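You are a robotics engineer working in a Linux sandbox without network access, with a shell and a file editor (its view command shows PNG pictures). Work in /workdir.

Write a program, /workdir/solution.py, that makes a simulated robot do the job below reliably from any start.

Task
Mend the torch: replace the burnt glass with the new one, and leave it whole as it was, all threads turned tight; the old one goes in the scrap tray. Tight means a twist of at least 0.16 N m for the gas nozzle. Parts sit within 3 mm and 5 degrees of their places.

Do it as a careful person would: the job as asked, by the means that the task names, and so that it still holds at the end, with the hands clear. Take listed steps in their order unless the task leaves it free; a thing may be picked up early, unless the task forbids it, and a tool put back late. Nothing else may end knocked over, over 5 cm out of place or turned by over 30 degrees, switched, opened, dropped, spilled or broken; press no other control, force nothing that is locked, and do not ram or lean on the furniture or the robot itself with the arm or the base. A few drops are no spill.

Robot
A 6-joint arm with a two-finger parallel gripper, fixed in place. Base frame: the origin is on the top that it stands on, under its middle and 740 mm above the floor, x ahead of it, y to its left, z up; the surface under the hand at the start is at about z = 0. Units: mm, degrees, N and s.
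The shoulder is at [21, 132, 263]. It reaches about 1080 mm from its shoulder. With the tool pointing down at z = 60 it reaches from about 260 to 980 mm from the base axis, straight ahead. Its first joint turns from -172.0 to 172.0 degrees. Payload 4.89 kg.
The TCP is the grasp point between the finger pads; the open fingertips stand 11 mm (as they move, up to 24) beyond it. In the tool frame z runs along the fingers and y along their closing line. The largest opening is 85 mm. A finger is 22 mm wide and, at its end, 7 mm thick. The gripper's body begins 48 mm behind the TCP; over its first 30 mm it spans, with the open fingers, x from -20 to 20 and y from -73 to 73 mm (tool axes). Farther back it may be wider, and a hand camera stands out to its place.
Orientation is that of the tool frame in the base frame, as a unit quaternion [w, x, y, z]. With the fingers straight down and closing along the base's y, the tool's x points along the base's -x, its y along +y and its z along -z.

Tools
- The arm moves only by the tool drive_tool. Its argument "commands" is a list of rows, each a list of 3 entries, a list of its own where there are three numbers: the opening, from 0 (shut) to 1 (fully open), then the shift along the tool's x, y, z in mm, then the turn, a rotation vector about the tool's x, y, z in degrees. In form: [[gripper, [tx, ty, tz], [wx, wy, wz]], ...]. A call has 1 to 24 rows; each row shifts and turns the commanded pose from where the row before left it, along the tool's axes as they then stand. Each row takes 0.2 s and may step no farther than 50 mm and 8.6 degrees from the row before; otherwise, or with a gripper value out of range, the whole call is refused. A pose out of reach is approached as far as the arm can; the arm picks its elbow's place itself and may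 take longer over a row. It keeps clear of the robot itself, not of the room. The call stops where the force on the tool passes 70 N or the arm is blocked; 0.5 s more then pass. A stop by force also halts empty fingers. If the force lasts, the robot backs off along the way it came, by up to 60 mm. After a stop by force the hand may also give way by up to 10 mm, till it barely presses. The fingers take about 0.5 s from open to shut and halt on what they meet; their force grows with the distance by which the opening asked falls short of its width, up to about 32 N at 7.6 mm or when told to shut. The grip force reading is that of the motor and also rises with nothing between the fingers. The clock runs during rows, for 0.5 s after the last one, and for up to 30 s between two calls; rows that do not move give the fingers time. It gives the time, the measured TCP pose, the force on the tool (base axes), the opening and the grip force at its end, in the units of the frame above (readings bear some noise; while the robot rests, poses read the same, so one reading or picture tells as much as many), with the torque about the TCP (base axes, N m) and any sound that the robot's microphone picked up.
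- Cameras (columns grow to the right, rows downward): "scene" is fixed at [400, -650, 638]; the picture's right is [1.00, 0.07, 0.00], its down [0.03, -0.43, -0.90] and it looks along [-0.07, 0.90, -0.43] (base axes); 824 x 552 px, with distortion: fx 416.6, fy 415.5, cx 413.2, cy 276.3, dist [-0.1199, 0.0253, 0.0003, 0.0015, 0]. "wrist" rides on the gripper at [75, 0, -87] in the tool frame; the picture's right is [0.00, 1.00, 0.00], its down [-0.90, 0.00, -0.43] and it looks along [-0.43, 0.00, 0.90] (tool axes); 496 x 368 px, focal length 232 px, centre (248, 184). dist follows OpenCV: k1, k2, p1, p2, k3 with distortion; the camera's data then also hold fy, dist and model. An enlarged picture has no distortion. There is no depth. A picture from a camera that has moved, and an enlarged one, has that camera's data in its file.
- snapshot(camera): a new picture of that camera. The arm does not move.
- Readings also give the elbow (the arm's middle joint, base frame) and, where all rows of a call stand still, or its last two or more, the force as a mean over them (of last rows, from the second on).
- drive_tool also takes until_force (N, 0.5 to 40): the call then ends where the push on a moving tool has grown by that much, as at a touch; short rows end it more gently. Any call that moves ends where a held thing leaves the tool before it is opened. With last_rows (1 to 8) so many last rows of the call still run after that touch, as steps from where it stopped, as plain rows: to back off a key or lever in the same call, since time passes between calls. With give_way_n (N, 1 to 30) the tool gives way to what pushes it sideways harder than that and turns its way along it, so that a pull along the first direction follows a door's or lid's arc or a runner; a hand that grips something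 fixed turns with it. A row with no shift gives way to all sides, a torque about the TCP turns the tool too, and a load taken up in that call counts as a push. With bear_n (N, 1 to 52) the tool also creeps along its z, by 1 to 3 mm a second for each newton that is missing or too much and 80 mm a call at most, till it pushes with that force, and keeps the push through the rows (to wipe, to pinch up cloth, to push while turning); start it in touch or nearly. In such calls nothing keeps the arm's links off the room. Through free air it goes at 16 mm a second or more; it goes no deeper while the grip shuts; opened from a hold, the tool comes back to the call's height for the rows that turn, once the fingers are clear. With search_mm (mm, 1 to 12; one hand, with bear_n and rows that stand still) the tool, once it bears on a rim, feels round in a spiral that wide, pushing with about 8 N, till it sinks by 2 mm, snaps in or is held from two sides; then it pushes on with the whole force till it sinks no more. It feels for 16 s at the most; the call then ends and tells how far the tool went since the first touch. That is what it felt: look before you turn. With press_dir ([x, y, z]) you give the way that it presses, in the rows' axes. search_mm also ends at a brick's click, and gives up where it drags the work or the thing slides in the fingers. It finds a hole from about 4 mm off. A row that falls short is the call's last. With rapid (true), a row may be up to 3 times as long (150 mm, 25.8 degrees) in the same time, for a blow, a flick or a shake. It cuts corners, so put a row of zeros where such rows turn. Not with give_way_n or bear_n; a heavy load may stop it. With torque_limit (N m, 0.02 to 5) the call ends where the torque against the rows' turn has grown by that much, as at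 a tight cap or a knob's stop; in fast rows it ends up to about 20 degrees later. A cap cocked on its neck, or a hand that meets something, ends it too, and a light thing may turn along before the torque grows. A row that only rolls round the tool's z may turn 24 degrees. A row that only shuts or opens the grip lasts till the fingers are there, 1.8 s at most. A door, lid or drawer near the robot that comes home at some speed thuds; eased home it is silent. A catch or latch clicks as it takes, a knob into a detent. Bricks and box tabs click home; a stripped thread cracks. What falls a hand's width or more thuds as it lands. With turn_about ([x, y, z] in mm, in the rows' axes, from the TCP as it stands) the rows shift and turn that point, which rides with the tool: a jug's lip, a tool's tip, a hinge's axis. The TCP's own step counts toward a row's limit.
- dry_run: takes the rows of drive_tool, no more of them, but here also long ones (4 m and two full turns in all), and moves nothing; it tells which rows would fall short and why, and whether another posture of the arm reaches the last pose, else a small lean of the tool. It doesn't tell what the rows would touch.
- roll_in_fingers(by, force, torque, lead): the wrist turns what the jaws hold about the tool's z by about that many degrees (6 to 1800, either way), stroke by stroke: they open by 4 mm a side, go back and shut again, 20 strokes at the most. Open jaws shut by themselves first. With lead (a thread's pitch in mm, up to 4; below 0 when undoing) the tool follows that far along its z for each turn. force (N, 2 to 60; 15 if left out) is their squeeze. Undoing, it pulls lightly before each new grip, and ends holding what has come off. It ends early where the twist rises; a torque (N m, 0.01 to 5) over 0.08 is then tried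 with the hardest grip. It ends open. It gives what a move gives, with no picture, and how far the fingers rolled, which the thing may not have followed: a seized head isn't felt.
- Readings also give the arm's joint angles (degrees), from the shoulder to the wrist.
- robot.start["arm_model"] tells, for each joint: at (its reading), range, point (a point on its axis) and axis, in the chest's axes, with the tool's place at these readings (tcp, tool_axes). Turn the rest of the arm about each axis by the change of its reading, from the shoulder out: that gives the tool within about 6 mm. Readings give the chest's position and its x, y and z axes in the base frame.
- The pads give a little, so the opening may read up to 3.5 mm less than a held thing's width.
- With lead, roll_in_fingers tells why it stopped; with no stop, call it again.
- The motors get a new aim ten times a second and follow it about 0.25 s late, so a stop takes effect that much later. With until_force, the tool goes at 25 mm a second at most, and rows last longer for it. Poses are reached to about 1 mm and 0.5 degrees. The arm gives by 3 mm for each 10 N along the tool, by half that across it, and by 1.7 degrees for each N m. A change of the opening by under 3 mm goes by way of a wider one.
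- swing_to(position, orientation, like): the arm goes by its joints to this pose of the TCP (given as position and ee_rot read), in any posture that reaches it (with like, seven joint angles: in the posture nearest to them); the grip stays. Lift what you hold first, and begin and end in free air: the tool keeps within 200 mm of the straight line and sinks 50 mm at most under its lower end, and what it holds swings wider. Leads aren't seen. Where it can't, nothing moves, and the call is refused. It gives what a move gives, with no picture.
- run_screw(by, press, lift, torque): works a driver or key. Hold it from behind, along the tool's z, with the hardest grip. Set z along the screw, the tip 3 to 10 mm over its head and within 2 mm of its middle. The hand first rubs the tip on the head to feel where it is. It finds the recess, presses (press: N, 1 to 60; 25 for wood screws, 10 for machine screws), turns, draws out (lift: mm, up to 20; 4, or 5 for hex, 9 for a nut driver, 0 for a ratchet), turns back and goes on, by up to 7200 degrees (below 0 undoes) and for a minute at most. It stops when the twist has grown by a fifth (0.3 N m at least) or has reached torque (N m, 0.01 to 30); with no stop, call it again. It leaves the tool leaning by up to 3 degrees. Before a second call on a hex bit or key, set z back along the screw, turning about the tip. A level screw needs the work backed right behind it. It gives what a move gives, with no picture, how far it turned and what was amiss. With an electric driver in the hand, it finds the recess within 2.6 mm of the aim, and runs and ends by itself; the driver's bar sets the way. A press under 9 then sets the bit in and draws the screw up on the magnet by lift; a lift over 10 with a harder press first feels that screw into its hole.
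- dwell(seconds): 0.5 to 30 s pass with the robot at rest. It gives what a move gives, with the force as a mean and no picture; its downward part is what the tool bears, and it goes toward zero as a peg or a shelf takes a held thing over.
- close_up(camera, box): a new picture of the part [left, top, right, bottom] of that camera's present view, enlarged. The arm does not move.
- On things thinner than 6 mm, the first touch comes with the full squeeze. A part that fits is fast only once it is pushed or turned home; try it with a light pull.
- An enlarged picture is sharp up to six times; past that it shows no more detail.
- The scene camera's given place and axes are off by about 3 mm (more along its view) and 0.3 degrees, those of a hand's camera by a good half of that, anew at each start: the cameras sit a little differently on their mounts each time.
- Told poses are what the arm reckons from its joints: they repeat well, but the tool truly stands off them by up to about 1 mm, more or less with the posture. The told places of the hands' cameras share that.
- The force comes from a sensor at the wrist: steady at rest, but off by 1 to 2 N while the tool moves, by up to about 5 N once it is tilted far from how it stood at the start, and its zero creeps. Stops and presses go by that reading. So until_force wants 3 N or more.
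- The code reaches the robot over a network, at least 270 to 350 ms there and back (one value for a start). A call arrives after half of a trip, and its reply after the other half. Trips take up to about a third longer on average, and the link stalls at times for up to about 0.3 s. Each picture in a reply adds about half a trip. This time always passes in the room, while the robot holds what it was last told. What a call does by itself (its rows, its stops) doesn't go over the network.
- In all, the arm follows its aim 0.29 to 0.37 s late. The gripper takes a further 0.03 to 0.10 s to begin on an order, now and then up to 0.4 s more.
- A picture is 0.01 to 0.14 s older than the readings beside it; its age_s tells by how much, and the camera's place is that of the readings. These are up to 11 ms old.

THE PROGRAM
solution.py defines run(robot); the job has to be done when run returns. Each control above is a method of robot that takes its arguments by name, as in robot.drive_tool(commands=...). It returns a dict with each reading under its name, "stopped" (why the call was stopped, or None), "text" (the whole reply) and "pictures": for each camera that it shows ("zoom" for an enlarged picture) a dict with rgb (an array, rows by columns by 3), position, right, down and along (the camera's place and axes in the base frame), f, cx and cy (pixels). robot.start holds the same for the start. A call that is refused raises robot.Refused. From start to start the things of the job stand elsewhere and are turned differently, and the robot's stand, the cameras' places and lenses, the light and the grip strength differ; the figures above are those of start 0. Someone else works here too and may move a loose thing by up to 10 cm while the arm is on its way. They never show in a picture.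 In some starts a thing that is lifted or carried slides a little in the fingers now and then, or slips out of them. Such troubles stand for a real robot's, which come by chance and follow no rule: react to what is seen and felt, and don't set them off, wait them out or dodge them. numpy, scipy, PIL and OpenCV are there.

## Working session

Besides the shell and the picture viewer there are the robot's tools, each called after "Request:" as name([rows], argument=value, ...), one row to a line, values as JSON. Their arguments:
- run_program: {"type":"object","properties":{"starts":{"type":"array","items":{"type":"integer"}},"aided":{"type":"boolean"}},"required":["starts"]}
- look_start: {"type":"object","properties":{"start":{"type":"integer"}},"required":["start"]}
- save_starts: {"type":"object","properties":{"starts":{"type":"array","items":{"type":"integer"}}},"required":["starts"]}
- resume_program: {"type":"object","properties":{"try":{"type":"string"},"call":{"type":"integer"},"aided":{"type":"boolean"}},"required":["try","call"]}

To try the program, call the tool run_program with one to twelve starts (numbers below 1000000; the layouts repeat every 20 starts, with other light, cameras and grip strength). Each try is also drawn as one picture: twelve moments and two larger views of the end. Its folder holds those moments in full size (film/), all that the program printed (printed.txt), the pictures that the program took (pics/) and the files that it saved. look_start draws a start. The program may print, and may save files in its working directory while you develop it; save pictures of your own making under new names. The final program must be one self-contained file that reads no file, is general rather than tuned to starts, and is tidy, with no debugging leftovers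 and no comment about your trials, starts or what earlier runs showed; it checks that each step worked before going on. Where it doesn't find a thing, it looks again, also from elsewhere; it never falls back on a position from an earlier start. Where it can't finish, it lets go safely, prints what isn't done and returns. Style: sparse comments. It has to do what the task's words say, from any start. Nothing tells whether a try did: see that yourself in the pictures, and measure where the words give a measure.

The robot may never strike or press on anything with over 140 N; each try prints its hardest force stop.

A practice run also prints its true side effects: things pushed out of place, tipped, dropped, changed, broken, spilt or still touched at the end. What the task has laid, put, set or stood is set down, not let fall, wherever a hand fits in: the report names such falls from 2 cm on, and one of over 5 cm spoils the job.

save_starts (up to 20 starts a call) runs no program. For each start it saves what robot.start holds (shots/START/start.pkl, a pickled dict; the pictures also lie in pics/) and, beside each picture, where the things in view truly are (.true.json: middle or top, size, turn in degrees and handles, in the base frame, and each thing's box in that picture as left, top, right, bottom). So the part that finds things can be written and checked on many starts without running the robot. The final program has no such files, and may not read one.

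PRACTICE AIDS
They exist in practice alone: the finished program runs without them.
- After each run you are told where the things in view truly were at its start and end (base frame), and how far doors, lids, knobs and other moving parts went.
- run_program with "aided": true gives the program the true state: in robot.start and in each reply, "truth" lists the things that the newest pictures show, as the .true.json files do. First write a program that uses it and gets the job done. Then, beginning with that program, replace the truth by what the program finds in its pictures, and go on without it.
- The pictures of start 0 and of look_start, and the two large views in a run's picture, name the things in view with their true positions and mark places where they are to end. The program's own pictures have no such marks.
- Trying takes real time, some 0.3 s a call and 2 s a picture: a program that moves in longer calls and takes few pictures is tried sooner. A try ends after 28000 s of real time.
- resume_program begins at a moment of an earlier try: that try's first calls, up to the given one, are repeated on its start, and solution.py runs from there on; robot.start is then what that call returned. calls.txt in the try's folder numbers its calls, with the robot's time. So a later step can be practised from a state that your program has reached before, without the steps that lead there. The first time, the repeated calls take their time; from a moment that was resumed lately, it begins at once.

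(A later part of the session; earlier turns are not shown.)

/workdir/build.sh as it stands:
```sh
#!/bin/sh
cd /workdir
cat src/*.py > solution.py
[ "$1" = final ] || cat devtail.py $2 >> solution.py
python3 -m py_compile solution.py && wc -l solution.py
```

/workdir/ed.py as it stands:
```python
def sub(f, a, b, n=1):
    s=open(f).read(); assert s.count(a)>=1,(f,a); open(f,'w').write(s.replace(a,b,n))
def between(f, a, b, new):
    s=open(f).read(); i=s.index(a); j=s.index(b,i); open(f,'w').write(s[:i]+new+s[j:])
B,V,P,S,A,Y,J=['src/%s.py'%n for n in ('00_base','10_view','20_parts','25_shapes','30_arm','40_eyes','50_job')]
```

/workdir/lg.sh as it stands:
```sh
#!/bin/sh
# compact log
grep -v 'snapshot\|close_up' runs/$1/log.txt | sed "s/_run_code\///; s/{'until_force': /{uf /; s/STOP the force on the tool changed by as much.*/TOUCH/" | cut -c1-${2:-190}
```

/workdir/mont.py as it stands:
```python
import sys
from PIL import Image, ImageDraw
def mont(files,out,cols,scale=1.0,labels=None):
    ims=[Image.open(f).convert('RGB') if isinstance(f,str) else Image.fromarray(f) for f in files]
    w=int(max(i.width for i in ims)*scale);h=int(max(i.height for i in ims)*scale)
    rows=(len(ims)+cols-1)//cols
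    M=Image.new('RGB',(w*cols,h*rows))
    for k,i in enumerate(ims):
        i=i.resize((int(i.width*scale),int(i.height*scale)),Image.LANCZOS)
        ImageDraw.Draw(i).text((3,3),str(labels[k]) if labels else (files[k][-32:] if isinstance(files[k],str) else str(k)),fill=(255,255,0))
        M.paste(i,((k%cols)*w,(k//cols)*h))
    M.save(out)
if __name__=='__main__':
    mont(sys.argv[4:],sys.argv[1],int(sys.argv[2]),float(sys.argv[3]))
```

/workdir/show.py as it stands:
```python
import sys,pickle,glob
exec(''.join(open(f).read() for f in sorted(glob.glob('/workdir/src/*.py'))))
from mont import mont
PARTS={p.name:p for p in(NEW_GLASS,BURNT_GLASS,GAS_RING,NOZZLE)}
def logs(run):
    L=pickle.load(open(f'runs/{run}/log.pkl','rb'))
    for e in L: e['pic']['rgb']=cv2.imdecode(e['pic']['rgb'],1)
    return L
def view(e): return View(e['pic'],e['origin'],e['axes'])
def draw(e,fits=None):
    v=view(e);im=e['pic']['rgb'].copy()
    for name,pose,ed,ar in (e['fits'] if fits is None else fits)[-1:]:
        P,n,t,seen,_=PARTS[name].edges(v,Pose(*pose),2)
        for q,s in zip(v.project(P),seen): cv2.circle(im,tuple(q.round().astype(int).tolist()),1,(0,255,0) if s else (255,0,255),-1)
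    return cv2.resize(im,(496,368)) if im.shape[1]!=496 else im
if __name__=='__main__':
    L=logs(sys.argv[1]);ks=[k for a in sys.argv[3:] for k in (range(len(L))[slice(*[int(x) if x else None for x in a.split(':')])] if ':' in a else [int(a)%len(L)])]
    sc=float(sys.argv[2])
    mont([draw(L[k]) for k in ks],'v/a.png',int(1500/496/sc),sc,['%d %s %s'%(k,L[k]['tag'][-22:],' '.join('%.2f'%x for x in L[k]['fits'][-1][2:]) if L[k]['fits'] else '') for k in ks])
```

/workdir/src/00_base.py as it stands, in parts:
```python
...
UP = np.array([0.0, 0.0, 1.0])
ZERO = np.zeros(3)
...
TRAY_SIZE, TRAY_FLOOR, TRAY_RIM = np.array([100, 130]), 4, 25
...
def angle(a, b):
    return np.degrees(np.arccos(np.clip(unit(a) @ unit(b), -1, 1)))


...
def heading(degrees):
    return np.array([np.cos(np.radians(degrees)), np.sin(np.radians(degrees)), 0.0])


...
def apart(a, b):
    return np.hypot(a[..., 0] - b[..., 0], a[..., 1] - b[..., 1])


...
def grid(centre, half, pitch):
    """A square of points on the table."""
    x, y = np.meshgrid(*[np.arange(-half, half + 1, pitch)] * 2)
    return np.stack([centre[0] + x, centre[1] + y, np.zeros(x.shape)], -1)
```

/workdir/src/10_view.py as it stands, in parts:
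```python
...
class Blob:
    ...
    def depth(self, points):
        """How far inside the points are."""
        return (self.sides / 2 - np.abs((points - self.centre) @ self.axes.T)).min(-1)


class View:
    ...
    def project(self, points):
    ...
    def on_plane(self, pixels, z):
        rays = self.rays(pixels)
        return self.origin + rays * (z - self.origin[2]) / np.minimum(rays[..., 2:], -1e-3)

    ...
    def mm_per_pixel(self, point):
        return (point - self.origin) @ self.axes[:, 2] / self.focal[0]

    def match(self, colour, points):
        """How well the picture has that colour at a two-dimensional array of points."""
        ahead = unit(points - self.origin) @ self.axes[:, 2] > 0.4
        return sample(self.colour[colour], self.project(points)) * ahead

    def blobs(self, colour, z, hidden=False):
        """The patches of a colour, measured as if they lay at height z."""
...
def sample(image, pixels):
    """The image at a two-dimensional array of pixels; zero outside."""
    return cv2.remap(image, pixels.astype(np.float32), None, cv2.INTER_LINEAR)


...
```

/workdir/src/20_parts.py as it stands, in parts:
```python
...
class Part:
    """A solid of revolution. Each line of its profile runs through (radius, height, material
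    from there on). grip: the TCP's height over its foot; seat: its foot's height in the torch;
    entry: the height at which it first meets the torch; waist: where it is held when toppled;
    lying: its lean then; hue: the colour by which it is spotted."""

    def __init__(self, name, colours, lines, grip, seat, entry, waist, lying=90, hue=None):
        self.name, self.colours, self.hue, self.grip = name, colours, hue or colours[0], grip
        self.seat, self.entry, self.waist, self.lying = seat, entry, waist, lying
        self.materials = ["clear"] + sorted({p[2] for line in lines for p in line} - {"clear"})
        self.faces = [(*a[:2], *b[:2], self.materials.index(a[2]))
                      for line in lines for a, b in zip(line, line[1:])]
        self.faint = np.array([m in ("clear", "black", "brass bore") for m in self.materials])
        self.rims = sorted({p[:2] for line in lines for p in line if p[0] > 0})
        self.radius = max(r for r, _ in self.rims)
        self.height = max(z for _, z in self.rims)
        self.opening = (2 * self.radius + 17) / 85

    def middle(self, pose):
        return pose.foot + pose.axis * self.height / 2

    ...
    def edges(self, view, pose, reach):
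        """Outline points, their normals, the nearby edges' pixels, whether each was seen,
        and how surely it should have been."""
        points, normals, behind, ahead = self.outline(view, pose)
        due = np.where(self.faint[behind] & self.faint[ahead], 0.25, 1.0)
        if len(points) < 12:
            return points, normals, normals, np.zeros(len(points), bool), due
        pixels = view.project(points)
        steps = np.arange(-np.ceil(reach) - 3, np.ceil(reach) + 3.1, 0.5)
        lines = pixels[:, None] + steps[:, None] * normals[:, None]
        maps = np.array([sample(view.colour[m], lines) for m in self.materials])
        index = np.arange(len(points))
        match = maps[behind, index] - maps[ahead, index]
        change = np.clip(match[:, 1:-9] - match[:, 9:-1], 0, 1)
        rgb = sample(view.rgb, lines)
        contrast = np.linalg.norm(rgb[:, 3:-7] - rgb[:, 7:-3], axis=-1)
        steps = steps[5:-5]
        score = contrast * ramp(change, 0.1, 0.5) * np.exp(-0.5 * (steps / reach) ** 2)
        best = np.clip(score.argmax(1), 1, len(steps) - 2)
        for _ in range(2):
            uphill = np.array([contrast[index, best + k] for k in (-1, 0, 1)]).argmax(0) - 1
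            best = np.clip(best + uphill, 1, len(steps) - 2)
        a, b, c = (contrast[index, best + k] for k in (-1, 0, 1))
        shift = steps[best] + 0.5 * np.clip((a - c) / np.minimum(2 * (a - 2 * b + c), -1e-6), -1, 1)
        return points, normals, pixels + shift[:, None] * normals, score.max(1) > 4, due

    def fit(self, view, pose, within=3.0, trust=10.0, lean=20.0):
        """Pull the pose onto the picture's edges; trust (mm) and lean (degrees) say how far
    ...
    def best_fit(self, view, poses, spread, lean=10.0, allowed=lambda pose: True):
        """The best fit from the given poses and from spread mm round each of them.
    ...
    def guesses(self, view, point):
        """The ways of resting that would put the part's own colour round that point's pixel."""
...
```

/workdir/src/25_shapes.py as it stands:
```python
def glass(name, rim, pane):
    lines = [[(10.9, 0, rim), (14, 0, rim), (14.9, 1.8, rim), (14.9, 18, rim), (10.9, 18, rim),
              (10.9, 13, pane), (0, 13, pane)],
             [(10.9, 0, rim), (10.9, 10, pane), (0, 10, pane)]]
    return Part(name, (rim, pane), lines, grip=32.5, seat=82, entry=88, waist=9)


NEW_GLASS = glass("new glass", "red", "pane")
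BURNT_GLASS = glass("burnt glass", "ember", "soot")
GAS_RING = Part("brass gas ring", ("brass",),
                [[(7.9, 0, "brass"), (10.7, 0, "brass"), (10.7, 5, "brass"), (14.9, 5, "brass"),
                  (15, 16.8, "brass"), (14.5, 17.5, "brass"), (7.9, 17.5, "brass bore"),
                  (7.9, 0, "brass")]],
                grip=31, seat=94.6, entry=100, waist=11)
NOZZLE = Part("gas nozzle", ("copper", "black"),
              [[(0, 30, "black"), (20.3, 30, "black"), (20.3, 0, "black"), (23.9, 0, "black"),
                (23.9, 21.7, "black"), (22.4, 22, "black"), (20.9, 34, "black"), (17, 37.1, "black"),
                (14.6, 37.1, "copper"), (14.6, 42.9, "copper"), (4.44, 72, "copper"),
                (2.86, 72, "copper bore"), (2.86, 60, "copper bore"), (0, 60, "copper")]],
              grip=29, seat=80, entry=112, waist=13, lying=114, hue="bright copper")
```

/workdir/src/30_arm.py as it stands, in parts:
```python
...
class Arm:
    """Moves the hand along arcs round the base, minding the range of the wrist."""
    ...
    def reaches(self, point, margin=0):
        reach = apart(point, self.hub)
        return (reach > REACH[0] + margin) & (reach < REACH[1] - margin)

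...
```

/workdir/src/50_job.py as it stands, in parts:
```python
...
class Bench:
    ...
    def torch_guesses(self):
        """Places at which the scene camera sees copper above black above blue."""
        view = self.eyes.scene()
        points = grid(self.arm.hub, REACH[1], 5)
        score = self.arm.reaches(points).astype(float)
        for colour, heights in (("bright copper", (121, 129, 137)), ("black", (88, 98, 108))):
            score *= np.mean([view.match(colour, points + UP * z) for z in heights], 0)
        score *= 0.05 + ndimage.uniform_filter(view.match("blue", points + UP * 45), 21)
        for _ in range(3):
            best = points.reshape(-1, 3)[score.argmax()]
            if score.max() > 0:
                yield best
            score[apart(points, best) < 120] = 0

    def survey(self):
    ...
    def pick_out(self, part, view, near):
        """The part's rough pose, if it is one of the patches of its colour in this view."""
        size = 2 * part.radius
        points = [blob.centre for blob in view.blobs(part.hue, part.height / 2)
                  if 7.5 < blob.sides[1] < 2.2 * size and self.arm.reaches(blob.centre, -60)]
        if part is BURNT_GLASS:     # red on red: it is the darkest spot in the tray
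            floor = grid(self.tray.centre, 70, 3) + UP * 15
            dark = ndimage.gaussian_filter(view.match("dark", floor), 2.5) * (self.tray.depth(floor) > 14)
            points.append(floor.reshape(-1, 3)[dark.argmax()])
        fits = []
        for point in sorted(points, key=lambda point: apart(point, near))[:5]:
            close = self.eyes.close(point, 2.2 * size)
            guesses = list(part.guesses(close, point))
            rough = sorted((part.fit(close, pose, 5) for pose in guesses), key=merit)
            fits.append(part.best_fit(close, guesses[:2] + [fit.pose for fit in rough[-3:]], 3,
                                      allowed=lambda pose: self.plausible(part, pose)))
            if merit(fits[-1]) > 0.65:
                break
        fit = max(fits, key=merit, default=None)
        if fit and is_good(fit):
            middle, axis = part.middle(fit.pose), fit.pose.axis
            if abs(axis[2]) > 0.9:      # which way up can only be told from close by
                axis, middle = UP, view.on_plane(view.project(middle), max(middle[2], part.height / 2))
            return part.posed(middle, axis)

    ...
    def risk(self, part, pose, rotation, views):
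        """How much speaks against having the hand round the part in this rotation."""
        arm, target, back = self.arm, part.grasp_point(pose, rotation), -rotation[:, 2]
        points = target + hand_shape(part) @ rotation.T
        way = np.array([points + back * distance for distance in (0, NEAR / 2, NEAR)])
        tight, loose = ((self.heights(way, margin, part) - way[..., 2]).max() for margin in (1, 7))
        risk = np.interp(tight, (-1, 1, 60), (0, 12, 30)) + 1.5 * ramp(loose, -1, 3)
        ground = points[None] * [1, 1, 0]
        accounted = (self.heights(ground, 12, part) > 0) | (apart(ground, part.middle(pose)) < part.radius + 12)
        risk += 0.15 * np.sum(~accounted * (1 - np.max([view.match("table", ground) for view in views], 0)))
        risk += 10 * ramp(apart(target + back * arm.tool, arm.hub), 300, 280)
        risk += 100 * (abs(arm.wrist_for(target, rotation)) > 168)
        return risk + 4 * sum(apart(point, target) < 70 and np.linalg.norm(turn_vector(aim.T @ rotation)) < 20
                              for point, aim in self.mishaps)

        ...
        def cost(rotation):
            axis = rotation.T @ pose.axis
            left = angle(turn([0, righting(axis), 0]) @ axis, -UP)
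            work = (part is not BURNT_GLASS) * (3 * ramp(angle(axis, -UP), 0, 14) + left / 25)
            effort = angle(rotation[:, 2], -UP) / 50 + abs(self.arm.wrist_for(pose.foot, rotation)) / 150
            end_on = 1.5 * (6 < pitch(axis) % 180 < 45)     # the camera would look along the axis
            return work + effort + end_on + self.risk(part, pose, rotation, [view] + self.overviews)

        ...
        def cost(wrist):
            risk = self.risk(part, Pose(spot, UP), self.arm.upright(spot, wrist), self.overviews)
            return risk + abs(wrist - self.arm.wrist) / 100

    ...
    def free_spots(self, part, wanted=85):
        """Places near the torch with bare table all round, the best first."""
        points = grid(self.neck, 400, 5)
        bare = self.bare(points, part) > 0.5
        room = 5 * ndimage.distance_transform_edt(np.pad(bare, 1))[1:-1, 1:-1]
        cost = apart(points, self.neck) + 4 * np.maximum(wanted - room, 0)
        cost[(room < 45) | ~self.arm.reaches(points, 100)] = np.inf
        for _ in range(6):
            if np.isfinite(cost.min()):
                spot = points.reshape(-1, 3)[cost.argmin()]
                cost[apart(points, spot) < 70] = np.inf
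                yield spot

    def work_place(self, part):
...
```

```bash
cd /workdir && ./lg.sh 021_start33 400 | sed "s/{'stopped in row[^}]*}//" | awk '/brass gas ring/ && !p {p=1} p{print; n++} n>50{exit}' | cut -c1-170
```

```text
    fit 21 brass gas ring [ 583.26 -222.63  103.35] lean 0.6 e 0.92 a 0.96 ([583.0, -223.0, 103.0], 0)
69 142.1 take_off/take/pick/grip 2  [583.7, -222.7, 185.7] j7 0.1 F [0.8, -0.3, -0.2] Tz 0.0 w 47.3  
70 143.5 take_off/take/pick/move 2  [583.3, -222.4, 170.2] j7 -0.4 F [0.0, -0.4, 0.0] Tz 0.0 w 47.3  
71 146.3 take_off/take/pick/move 9 {uf 6} [583.5, -222.6, 125.3] j7 0.2 F [0.0, 0.0, 0.1] Tz 0.01 w 47.3  
    fit 22 brass gas ring [ 583.39 -222.47  103.36] lean 0.1 e 0.87 a 0.96 ([583.0, -223.0, 103.0], 0)
73 148.7 take/pick/close_on/grip 2  [583.5, -222.6, 125.6] j7 0.2 F [-0.1, -0.3, 0.1] Tz 0.0 w 29.6  
74 150.2 take_off/take/pick/move 1 {uf 10} [583.3, -222.4, 137.2] j7 0.2 F [-0.1, -0.8, -1.0] Tz -0.03 w 29.6  
75 151.6 take/pick/rise/move 2  [583.5, -222.6, 155.0] j7 -0.6 F [0.2, -0.3, -1.4] Tz 0.0 w 29.6  
76 154.1 park/carry/travel/move 7  [432.9, -171.0, 155.7] j7 0.2 F [0.2, -0.7, 0.0] Tz 0.0 w 0.0 {'heard': 'thud', 'stopped in row 7': 'the held thing left the tool; the 
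77 155.9 attempt/free_hand/let_go/grip 2  [433.2, -171.1, 155.7] j7 0.2 F [-0.3, -0.8, -0.5] Tz 0.0 w 46.8  
78 157.4 attempt/free_hand/rise/move 2  [433.1, -171.0, 200.0] j7 0.2 F [0.6, -0.4, -0.5] Tz -0.02 w 46.8  
79 159.2 find/look_from/travel/move 4  [434.0, -171.6, 319.7] j7 0.2 F [0.4, -0.4, -0.6] Tz -0.01 w 46.8  
    fit 24 brass gas ring [563.63 -49.58   8.29] lean 0.2 e 0.91 a 0.96 ([563.0, -50.0, 9.0], 0)
82 164.3 find/look_from/travel/move 6  [563.5, -49.3, 320.0] j7 0.2 F [0.4, -0.5, -0.3] Tz -0.01 w 46.8  
    fit 26 brass gas ring [564.92 -50.64   5.17] lean 10.2 e 0.88 a 1.00 ([563.0, -50.0, 9.0], 0)
85 dry every row is in reach
86 172.2 close_in/inspect/travel/move 17  [565.0, -50.6, 200.0] j7 122.6 F [0.3, 0.1, 0.2] Tz 0.0 w 46.8  
87 174.0 close_in/inspect/travel/move 4  [563.6, -50.7, 91.0] j7 122.8 F [0.5, -0.5, 0.0] Tz 0.0 w 46.8  
    fit 27 brass gas ring [563.24 -49.86   8.56] lean 0.4 e 0.87 a 0.96 ([563.0, -50.0, 9.0], 0)
    fit 27 brass gas ring [563.6  -49.58  13.14] lean 173.5 e 0.66 a 0.96 ([563.0, -50.0, 9.0], 0)
89 176.5 take_off/take/pick/move 2  [563.5, -49.5, 75.6] j7 122.9 F [0.4, -0.3, -0.3] Tz 0.0 w 46.8  
90 179.2 take_off/take/pick/move 9 {uf 6} [563.2, -50.0, 42.9] j7 123.1 F [-0.7, -1.4, -0.2] Tz 0.0 w 46.8  STOP stopped in row 9: the force on the tool changed by as muc
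91 181.2 attempt/free_hand/rise/move 5  [563.6, -48.8, 200.1] j7 123.2 F [0.2, -0.6, -0.7] Tz -0.01 w 46.8  
92 183.0 look_from/travel/rise/move 4  [563.7, -48.8, 319.9] j7 122.9 F [0.3, -0.3, -0.8] Tz -0.01 w 46.8  
93 187.4 find/look_from/travel/move 17  [563.0, -50.7, 320.1] j7 0.1 F [0.3, -0.8, -0.6] Tz -0.01 w 46.8  
    fit 29 brass gas ring [564.69 -50.75   5.06] lean 9.4 e 0.93 a 1.00 ([563.0, -50.0, 9.0], 0)
96 dry every row is in reach
97 194.1 close_in/inspect/travel/move 12  [564.2, -50.4, 199.7] j7 -81.2 F [0.2, -0.4, -0.2] Tz 0.01 w 46.8  
98 195.9 close_in/inspect/travel/move 4  [564.6, -50.6, 91.7] j7 -80.6 F [0.1, -0.7, 0.0] Tz 0.01 w 46.8  
    fit 30 brass gas ring [562.95 -49.87   9.19] lean 0.3 e 0.87 a 0.95 ([563.0, -50.0, 9.0], 0)
    fit 30 brass gas ring [562.6  -50.41  14.22] lean 173.1 e 0.66 a 0.94 ([563.0, -50.0, 9.0], 0)
100 198.6 take_off/take/pick/move 2  [562.4, -49.7, 75.8] j7 -81.1 F [0.2, -0.7, 0.1] Tz -0.01 w 46.8  
101 201.4 take_off/take/pick/move 9 {uf 6} [563.6, -50.8, 32.4] j7 -81.2 F [0.3, -0.4, -0.2] Tz 0.0 w 46.8  
    fit 31 brass gas ring [562.94 -49.9    9.03] lean 0.3 e 0.82 a 0.96 ([563.0, -50.0, 9.0], 0)
103 203.8 take/pick/close_on/grip 2  [563.7, -50.9, 32.5] j7 -81.2 F [0.1, -0.8, -0.5] Tz 0.01 w 29.9  
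104 205.3 take_off/take/pick/move 1 {uf 10} [563.4, -50.7, 44.2] j7 -81.2 F [0.0, -0.4, -1.3] Tz -0.02 w 29.9  
105 207.3 take/pick/rise/move 5  [563.1, -50.5, 156.3] j7 -81.2 F [0.6, -0.2, -1.1] Tz 0.0 w 29.9  
106 209.9 park/carry/travel/move 8  [422.8, -167.2, 155.9] j7 -75.0 F [0.4, -0.4, -1.1] Tz -0.02 w 29.9  
    fit 32 brass gas ring [ 423.51 -166.8   132.02] lean 1.1 e 0.89 a 0.96 ([424.0, -167.0, 132.0], 1)
109 213.1 take_off/park/set_down/move 4  [423.5, -167.3, 67.5] j7 -75.0 F [0.6, -0.3, -0.8] Tz -0.01 w 29.9  
110 215.2 take_off/park/set_down/move 1 {uf 5} [423.4, -168.2, 40.5] j7 -75.1 F [0.3, 0.0, -0.2] Tz 0.01 w 29.9  
111 217.7 take_off/park/set_down/move 10 {uf 4} [422.9, -167.8, 32.4] j7 -75.1 F [0.6, -0.5, -0.3] Tz -0.01 w 29.9  STOP stopped in row 8: the force on the tool changed b
112 219.2 park/set_down/let_go/grip 2  [422.9, -167.8, 32.4] j7 -75.1 F [0.4, -0.6, -0.1] Tz -0.01 w 46.8  
113 220.8 take_off/park/set_down/move 3  [422.3, -167.5, 92.4] j7 -75.1 F [0.3, -0.6, -0.5] Tz -0.01 w 46.8  
114 222.6 inspect/travel/rise/move 4  [422.3, -168.3, 200.1] j7 -75.0 F [0.4, -0.4, -0.4] Tz -0.02 w 46.8  
115 225.6 find/inspect/travel/move 10  [583.9, -221.9, 199.4] j7 0.0 F [0.6, -0.7, -0.2] Tz -0.01 w 46.8  
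116 227.0 find/inspect/travel/move 2  [583.1, -222.6, 175.2] j7 -0.2 F [0.1, -0.7, -0.2] Tz 0.0 w 46.8  
    fit 34 burnt glass [ 583.48 -222.37   90.92] lean 0.7 e 0.81 a 0.81 ([583.0, -223.0, 91.0], 0)
118 229.3 scrap/take/pick/grip 2  [583.1, -222.5, 175.2] j7 -0.2 F [-0.1, -0.3, -0.1] Tz 0.01 w 46.8  
119 230.7 scrap/take/pick/move 2  [583.3, -222.8, 159.6] j7 0.3 F [0.4, -0.5, 0.1] Tz 0.01 w 46.8  
120 233.7 scrap/take/pick/move 10 {uf 6} [584.0, -222.9, 114.4] j7 -0.1 F [0.2, -0.4, 0.1] Tz 0.0 w 46.8  
```

```bash
cd /workdir && python3 show.py 021_start22 0.75 26 27 32 34 40 51 49 46 && cp v/a.png v/b.png && python3 show.py 021_start33 0.75 25 26 27 29 30 31
```

```text
(no output)
```

View /workdir/v/b.png

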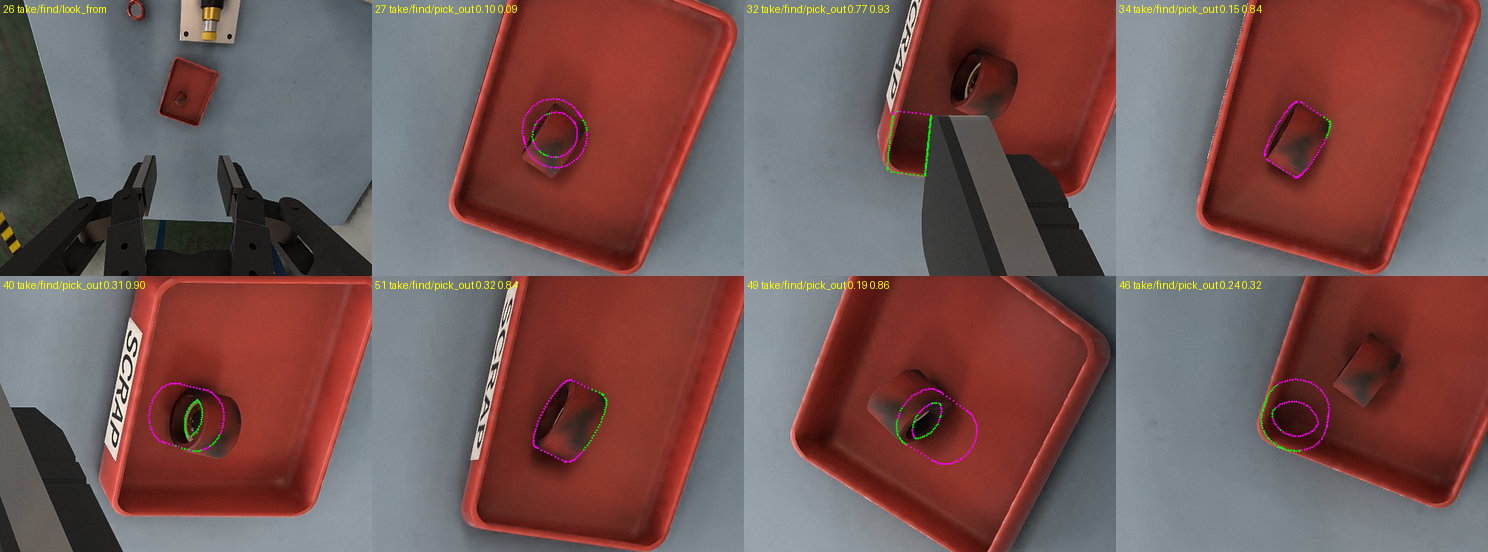

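View /workdir/v/a.png

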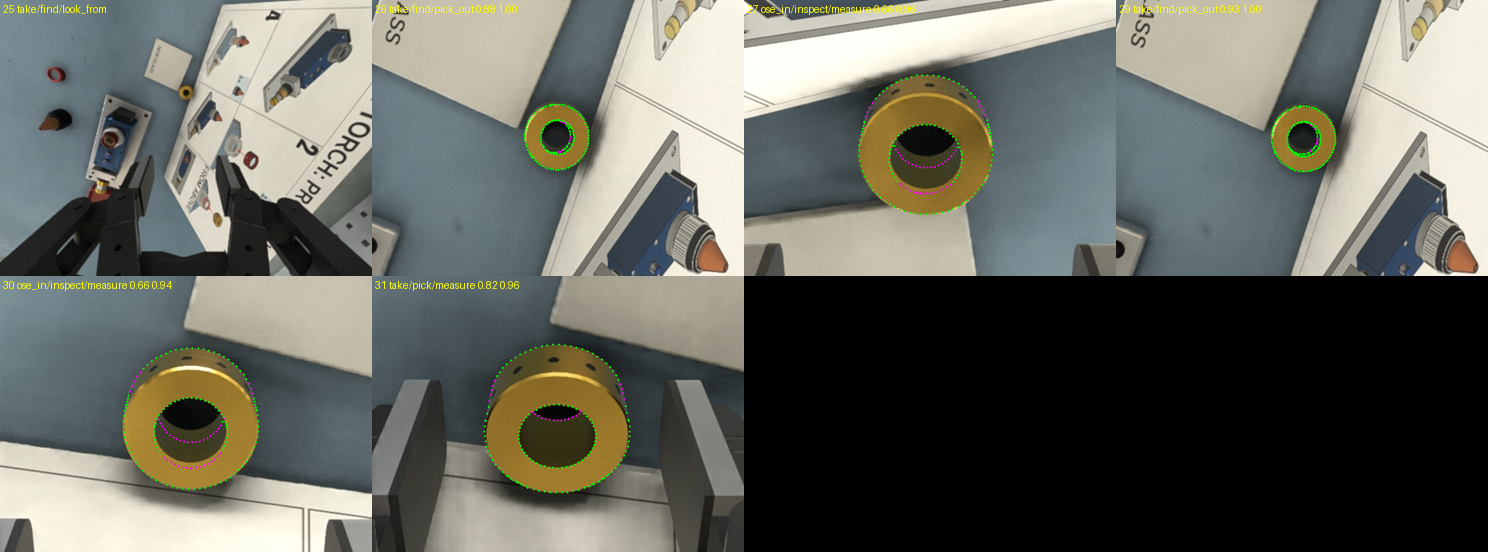

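```bash
cd /workdir && cat > t16.py <<'EOF'
from show import *
import glob,os
ims=[]
L=logs('021_start22')
for k in (27,32,40,51):
    v=view(L[k]); t=L[k]['truth']['burnt glass']
    c=v.project(np.array(t['centre'])); r=int(32/v.mm_per_pixel(np.array(t['centre'])))
    x,y=c.astype(int); sl=np.s_[max(y-r,0):y+r,max(x-r,0):x+r]
    h,s,val=cv2.split(cv2.cvtColor(v.rgb,cv2.COLOR_RGB2HSV))
    g=lambda a:cv2.resize(np.repeat(np.clip(a[sl]*255,0,255).astype(np.uint8)[...,None],3,2),(240,240))
    gr=np.sqrt(sum(ndimage.sobel(np.log(v.rgb[...,c]+10),a)**2 for c in range(3) for a in (0,1)))
    ims.append(np.hstack([cv2.resize(L[k]['pic']['rgb'][sl],(240,240)),g((s-0.4)/0.45),g(val/200),g(v.colour['ember']),g(v.colour['soot']),g(gr)]))
from PIL import Image
Image.fromarray(np.vstack(ims)).save('v/a.png')
EOF
python3 t16.py; grep -l "burnt glass slipped" runs/*/printed.txt
```

```text
runs/019_start10/printed.txt
runs/021_start22/printed.txt
```

View /workdir/v/a.png

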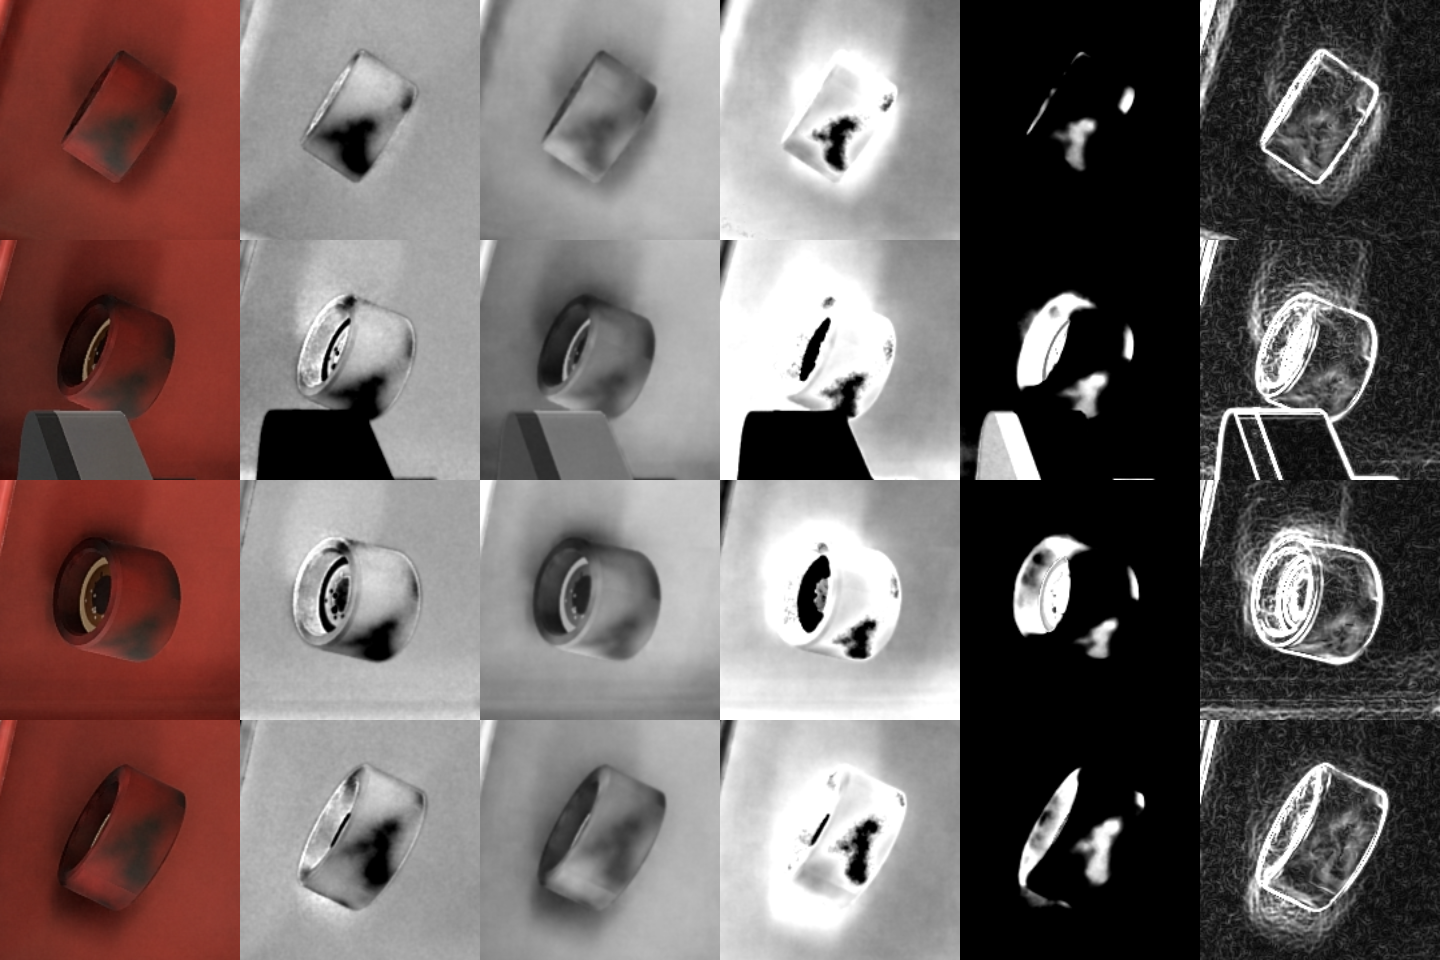

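```bash
cd /workdir && python3 - <<'EOF'
from ed import *
sub(P, '''        change = np.clip(match[:, 1:-9] - match[:, 9:-1], 0, 1)
''', '''        change = np.clip(match[:, 1:-9] - match[:, 9:-1], 0, 1)
        if self.backdrop:
            like = sample(view.colour[self.backdrop], lines)
            change += like[:, 1:-9] * (behind == 0)[:, None] + like[:, 9:-1] * (ahead == 0)[:, None]
''')
sub(P, '''    lying: its lean then; hue: the colour by which it is spotted."""

    def __init__(self, name, colours, lines, grip, seat, entry, waist, lying=90, hue=None):
        self.name, self.colours, self.hue, self.grip = name, colours, hue or colours[0], grip
        self.seat, self.entry, self.waist, self.lying = seat, entry, waist, lying
''', '''    lying: its lean then; hue: the colour by which it is spotted; backdrop: a colour so like
    its own that any edge against it counts."""

    def __init__(self, name, colours, lines, grip, seat, entry, waist, lying=90, hue=None, backdrop=None):
        self.name, self.colours, self.hue, self.backdrop = name, colours, hue or colours[0], backdrop
        self.grip, self.seat, self.entry, self.waist, self.lying = grip, seat, entry, waist, lying
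''')
sub(S, 'def glass(name, rim, pane):', 'def glass(name, rim, pane, backdrop=None):')
sub(S, 'entry=88, waist=9)', 'entry=88, waist=9, backdrop=backdrop)')
sub(S, '"ember", "soot")', '"ember", "soot", backdrop="red")')
sub(J, '''        risk += 0.15 * np.sum(''', '''        risk += 0.1 * np.sum(''')
sub(J, '''        ground = points[None] * [1, 1, 0]
''', '''        ground = np.array([points, target + 1.8 * (points - target)]) * [1, 1, 0]
''')
EOF
cat > t17.py <<'EOF'
from show import *
import time
L=logs('021_start22'); rng=np.random.default_rng(0); ims=[]; tags=[]
p=BURNT_GLASS
for k in (27,32,34,40,49,51,46):
    v=view(L[k]); t=np.array(L[k]['truth']['burnt glass']['centre']); out=[]
    for i in range(4):
        t0=time.time()
        point=v.on_plane(v.project(t),15)+heading(rng.uniform(0,360))*(0,5,8,11)[i]
        g=list(p.guesses(v,point))
        rough=sorted((p.fit(v,q,5) for q in g),key=merit)
        f=p.best_fit(v,g[:2]+[x.pose for x in rough[-3:]],3)
        out.append('%4.1f %3.0f %.2f %.2f'%(np.linalg.norm(v.project(p.middle(f.pose))-v.project(t))*v.mm_per_pixel(t),angle(f.pose.axis,UP),f.edges,f.area))
    print(k,' | '.join(out),'%.1fs'%(time.time()-t0))
EOF
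python3 t17.py
```

```text
27  1.5  88 0.92 0.80 |  1.5  88 0.91 0.80 |  1.5  88 0.92 0.80 |  6.8  99 0.40 0.77 1.4s
32  2.1  91 0.92 0.81 |  2.1  90 0.85 0.81 |  1.6  90 0.80 0.81 |  5.1  84 0.51 0.86 1.4s
34  1.2  88 0.96 0.82 |  1.2  88 0.96 0.82 |  1.2  88 0.96 0.82 |  3.1  84 0.77 0.81 1.5s
40  1.3  90 0.90 0.87 |  1.4  90 0.90 0.87 |  2.0  91 0.70 0.80 | 10.0  78 0.40 0.75 1.5s
49  2.0  88 0.87 0.77 |  2.0  88 0.86 0.77 |  4.7  95 0.56 0.82 |  2.0  88 0.86 0.77 1.4s
51  0.8  91 0.89 0.83 |  0.5  90 0.83 0.84 |  3.8  99 0.51 0.85 |  8.5 107 0.52 0.92 1.4s
46  1.8  92 0.86 0.82 |  1.6  88 0.86 0.81 |  2.6 107 0.67 0.86 |  2.4 102 0.51 0.85 1.4s
```

```bash
cd /workdir && python3 - <<'EOF'
from ed import *
sub(J, '''        if part is BURNT_GLASS:     # red on red: it is the darkest spot in the tray
            floor = grid(self.tray.centre, 70, 3) + UP * 15
            dark = ndimage.gaussian_filter(view.match("dark", floor), 2.5) * (self.tray.depth(floor) > 14)
            points.append(floor.reshape(-1, 3)[dark.argmax()])
        fits = []
        for point in sorted(points, key=lambda point: apart(point, near))[:5]:
''', '''        if part is BURNT_GLASS:     # red on red: in the tray it is a dark spot
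            floor = grid(self.tray.centre, 70, 2) + UP * 17
            dark = ndimage.gaussian_filter(view.match("dark", floor), 4) * (self.tray.depth(floor) > 12)
            points = [p for p in points if self.tray.depth(p) < -12] + list(peaks(floor, dark, 11, 4))
        fits = []
        for point in sorted(points, key=lambda point: apart(point, near))[:7]:
''')
sub(J, '''        for _ in range(3):
            best = points.reshape(-1, 3)[score.argmax()]
            if score.max() > 0:
                yield best
            score[apart(points, best) < 120] = 0
''', '''        return peaks(points, score, 120, 3)
''')
sub(J, '''        cost[(room < 45) | ~self.arm.reaches(points, 100)] = np.inf
        for _ in range(6):
            if np.isfinite(cost.min()):
                spot = points.reshape(-1, 3)[cost.argmin()]
                cost[apart(points, spot) < 70] = np.inf
                yield spot
''', '''        return peaks(points, (room >= 45) * self.arm.reaches(points, 100) / (1 + cost), 70, 6)
''')
sub(B, '''    return np.stack([centre[0] + x, centre[1] + y, np.zeros(x.shape)], -1)
''', '''    return np.stack([centre[0] + x, centre[1] + y, np.zeros(x.shape)], -1)


def peaks(points, score, spacing, count):
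    """The points of a grid with the highest positive scores, kept that far apart."""
    for _ in range(count):
        if score.max() > 0:
            best = points.reshape(-1, 3)[score.argmax()]
            score = score * (apart(points, best) >= spacing)
            yield best
''')
EOF
cat > t18.py <<'EOF'
from show import *
for run in sys.argv[1:]:
  L=logs(run)
  for k,e in enumerate(L):
    if 'look_from' not in e['tag'] or 'burnt glass' not in e['truth']: continue
    v=view(e); t=np.array(e['truth']['burnt glass']['centre'])
    trays=[b for b in v.blobs('red',25) if (np.abs(b.sides-TRAY_SIZE)<22).all()]
    if not trays or trays[0].depth(t)<0 or t[2]>30: continue
    tr=trays[0]; floor=grid(tr.centre,70,2)+UP*17
    dark=ndimage.gaussian_filter(v.match('dark',floor),4)*(tr.depth(floor)>12)
    print(run,k,[round(float(apart(p,t))) for p in peaks(floor,dark,11,4)])
EOF
python3 t18.py 021_start22 019_start10 021_start2{0,1,3,5}
```

```text
021_start22 26 [56, 3, 44, 47]
021_start22 30 [39, 32, 12, 36]
021_start22 33 [1, 61, 10, 43]
021_start22 38 [9, 20, 2, 15]
021_start22 45 [42, 38, 35, 28]
021_start22 48 [6, 17, 8, 45]
021_start22 50 [7, 5, 14, 18]
021_start22 58 [37, 28, 49, 40]
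021_start22 66 [57, 14, 42, 89]
019_start10 33 [64, 2, 55, 63]
019_start10 42 [14, 2, 23, 12]
019_start10 53 [14, 2, 62, 13]
019_start10 56 [13, 62, 4, 9]
019_start10 59 [15, 6, 26, 16]
019_start10 68 [15, 4, 26, 25]
019_start10 75 [57, 48, 62, 67]
019_start10 83 [14, 3, 14, 25]
019_start10 97 [64, 12, 55, 56]
019_start10 100 [11, 1, 12, 10]
021_start20 29 [74, 68, 11, 65]
021_start20 30 [14, 3, 14, 12]
021_start20 36 [12, 15, 1, 11]
021_start20 37 [14, 26, 3, 24]
021_start20 41 [14, 26, 4, 21]
021_start20 43 [16, 6, 28, 13]
021_start20 57 [17, 28, 5, 22]
021_start21 29 [64, 60, 5, 57]
021_start21 30 [14, 24, 3, 24]
021_start21 39 [15, 6, 72, 69]
021_start21 47 [55, 43, 51, 32]
021_start23 28 [61, 59, 6, 55]
021_start23 29 [60, 51, 15, 42]
021_start23 39 [57, 51, 51, 51]
021_start25 28 [63, 2, 55, 57]
021_start25 29 [13, 2, 25, 17]
021_start25 37 [12, 21, 7, 9]
021_start25 45 [12, 2, 15, 17]
```

```bash
cd /workdir && cat > t18.py <<'EOF'
from show import *
res={}
for run in sys.argv[1:]:
  L=logs(run)
  for k,e in enumerate(L):
    if 'look_from' not in e['tag'] or 'burnt glass' not in e['truth']: continue
    v=view(e); t=np.array(e['truth']['burnt glass']['centre'])
    trays=[b for b in v.blobs('red',25) if (np.abs(b.sides-TRAY_SIZE)<22).all()]
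    if not trays or trays[0].depth(t)<0 or t[2]>30 or apart(v.origin,t)>200: continue
    tr=trays[0]; floor=grid(tr.centre,70,2)+UP*22
    dk=v.match('dark',floor); out=[]
    for name,m in (('lap',np.abs(ndimage.gaussian_laplace(dk,0.7))),('grad',ndimage.gaussian_gradient_magnitude(dk,0.7)),('dark',np.maximum(dk-np.median(dk[tr.depth(floor)>12]),0))):
        sc=ndimage.gaussian_filter(m*(tr.depth(floor)>13),5)
        pk=[round(float(apart(v.on_plane(v.project(p),t[2]),t))) for p in peaks(floor,sc,9,3)]; out.append(pk); res.setdefault(name,[]).append(min(pk))
    if run.endswith(('22','10')): print(run,k,out)
for n in res: print(n,sorted(res[n]))
EOF
python3 t18.py 021_start22 019_start10 021_start2{0,1,3,5,6,8} 021_start3{1,2,3,4}
```

```text
021_start22 26 [[2, 10, 10], [6, 4, 16], [1, 9, 11]]
021_start22 33 [[3, 7, 13], [3, 11, 7], [2, 10, 12]]
021_start22 45 [[4, 7, 14], [8, 2, 18], [28, 3, 18]]
021_start22 50 [[4, 6, 13], [2, 8, 12], [7, 5, 15]]
019_start10 33 [[2, 11, 8], [3, 8, 13], [3, 8, 13]]
019_start10 97 [[2, 12, 9], [1, 10, 10], [10, 1, 12]]
lap [0, 1, 1, 1, 2, 2, 2, 2, 2, 2, 2, 2, 3, 3, 4, 4]
grad [1, 1, 2, 2, 2, 2, 2, 2, 2, 2, 3, 3, 3, 3, 3, 4]
dark [1, 1, 2, 2, 2, 2, 2, 2, 3, 3, 4, 4, 4, 4, 5, 5]
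```

```bash
cd /workdir && python3 - <<'EOF'
from ed import *
between(J, '        if part is BURNT_GLASS:     # red on red', '        fits = []', '''        if part is BURNT_GLASS:     # red on red: it is the only detail on the tray's floor
            floor = grid(self.tray.centre, 70, 2) + UP * 22
            detail = np.abs(ndimage.gaussian_laplace(view.match("dark", floor), 0.7))
            detail = ndimage.gaussian_filter(detail * (self.tray.depth(floor) > 13), 5)
            points = [p for p in points if self.tray.depth(p) < -12] + list(peaks(floor, detail, 9, 2))
''')
sub(J, 'apart(point, near))[:7]:', 'apart(point, near))[:5]:')
EOF
cat > drop.py <<'EOF'

# ---- practice only: open the fingers while carrying, to exercise the recovery
_drive = Arm.drive
_S = {}
def _dropping(s, steps, **o):
    if not _S:
        rng = np.random.default_rng(int(s.robot.start['pictures']['wrist']['rgb'].astype(np.int64).sum()))
        _S.update(rng=rng, left={BURNT_GLASS: 1})
        _S['left'][[GAS_RING, GAS_RING, NEW_GLASS, NEW_GLASS, NOZZLE][rng.integers(5)]] = 1
    rng = _S['rng']
    level = abs(sum((s.rotation @ a)[2] for a, b in steps)) < 8
    far = sum(np.linalg.norm(a) for a, b in steps) > 60
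    if s.width and not o and level and far and _S['left'].get(s.part) and (s.part in (BURNT_GLASS, NEW_GLASS) or rng.random() < 0.7):
        _S['left'][s.part] -= 1
        n = len(steps)
        i = max(n - int(rng.integers(2, 5)), 0) if s.part is BURNT_GLASS else int(rng.integers(0, n - 1))
        rows = s.rows(steps)[:i + 3][:19]
        rows += s.rows([(ZERO, ZERO)] * 5)
        for r in rows[i:i + 3]: r[0] = s.part.opening
        print('FORCED', s.part.name)
        s.state = s.robot.drive_tool(commands=rows)
        steps = [(ZERO, ZERO)]
    return _drive(s, steps, **o)
Arm.drive = _dropping
EOF
./build.sh dev drop.py
```

```text
1375 solution.py
```

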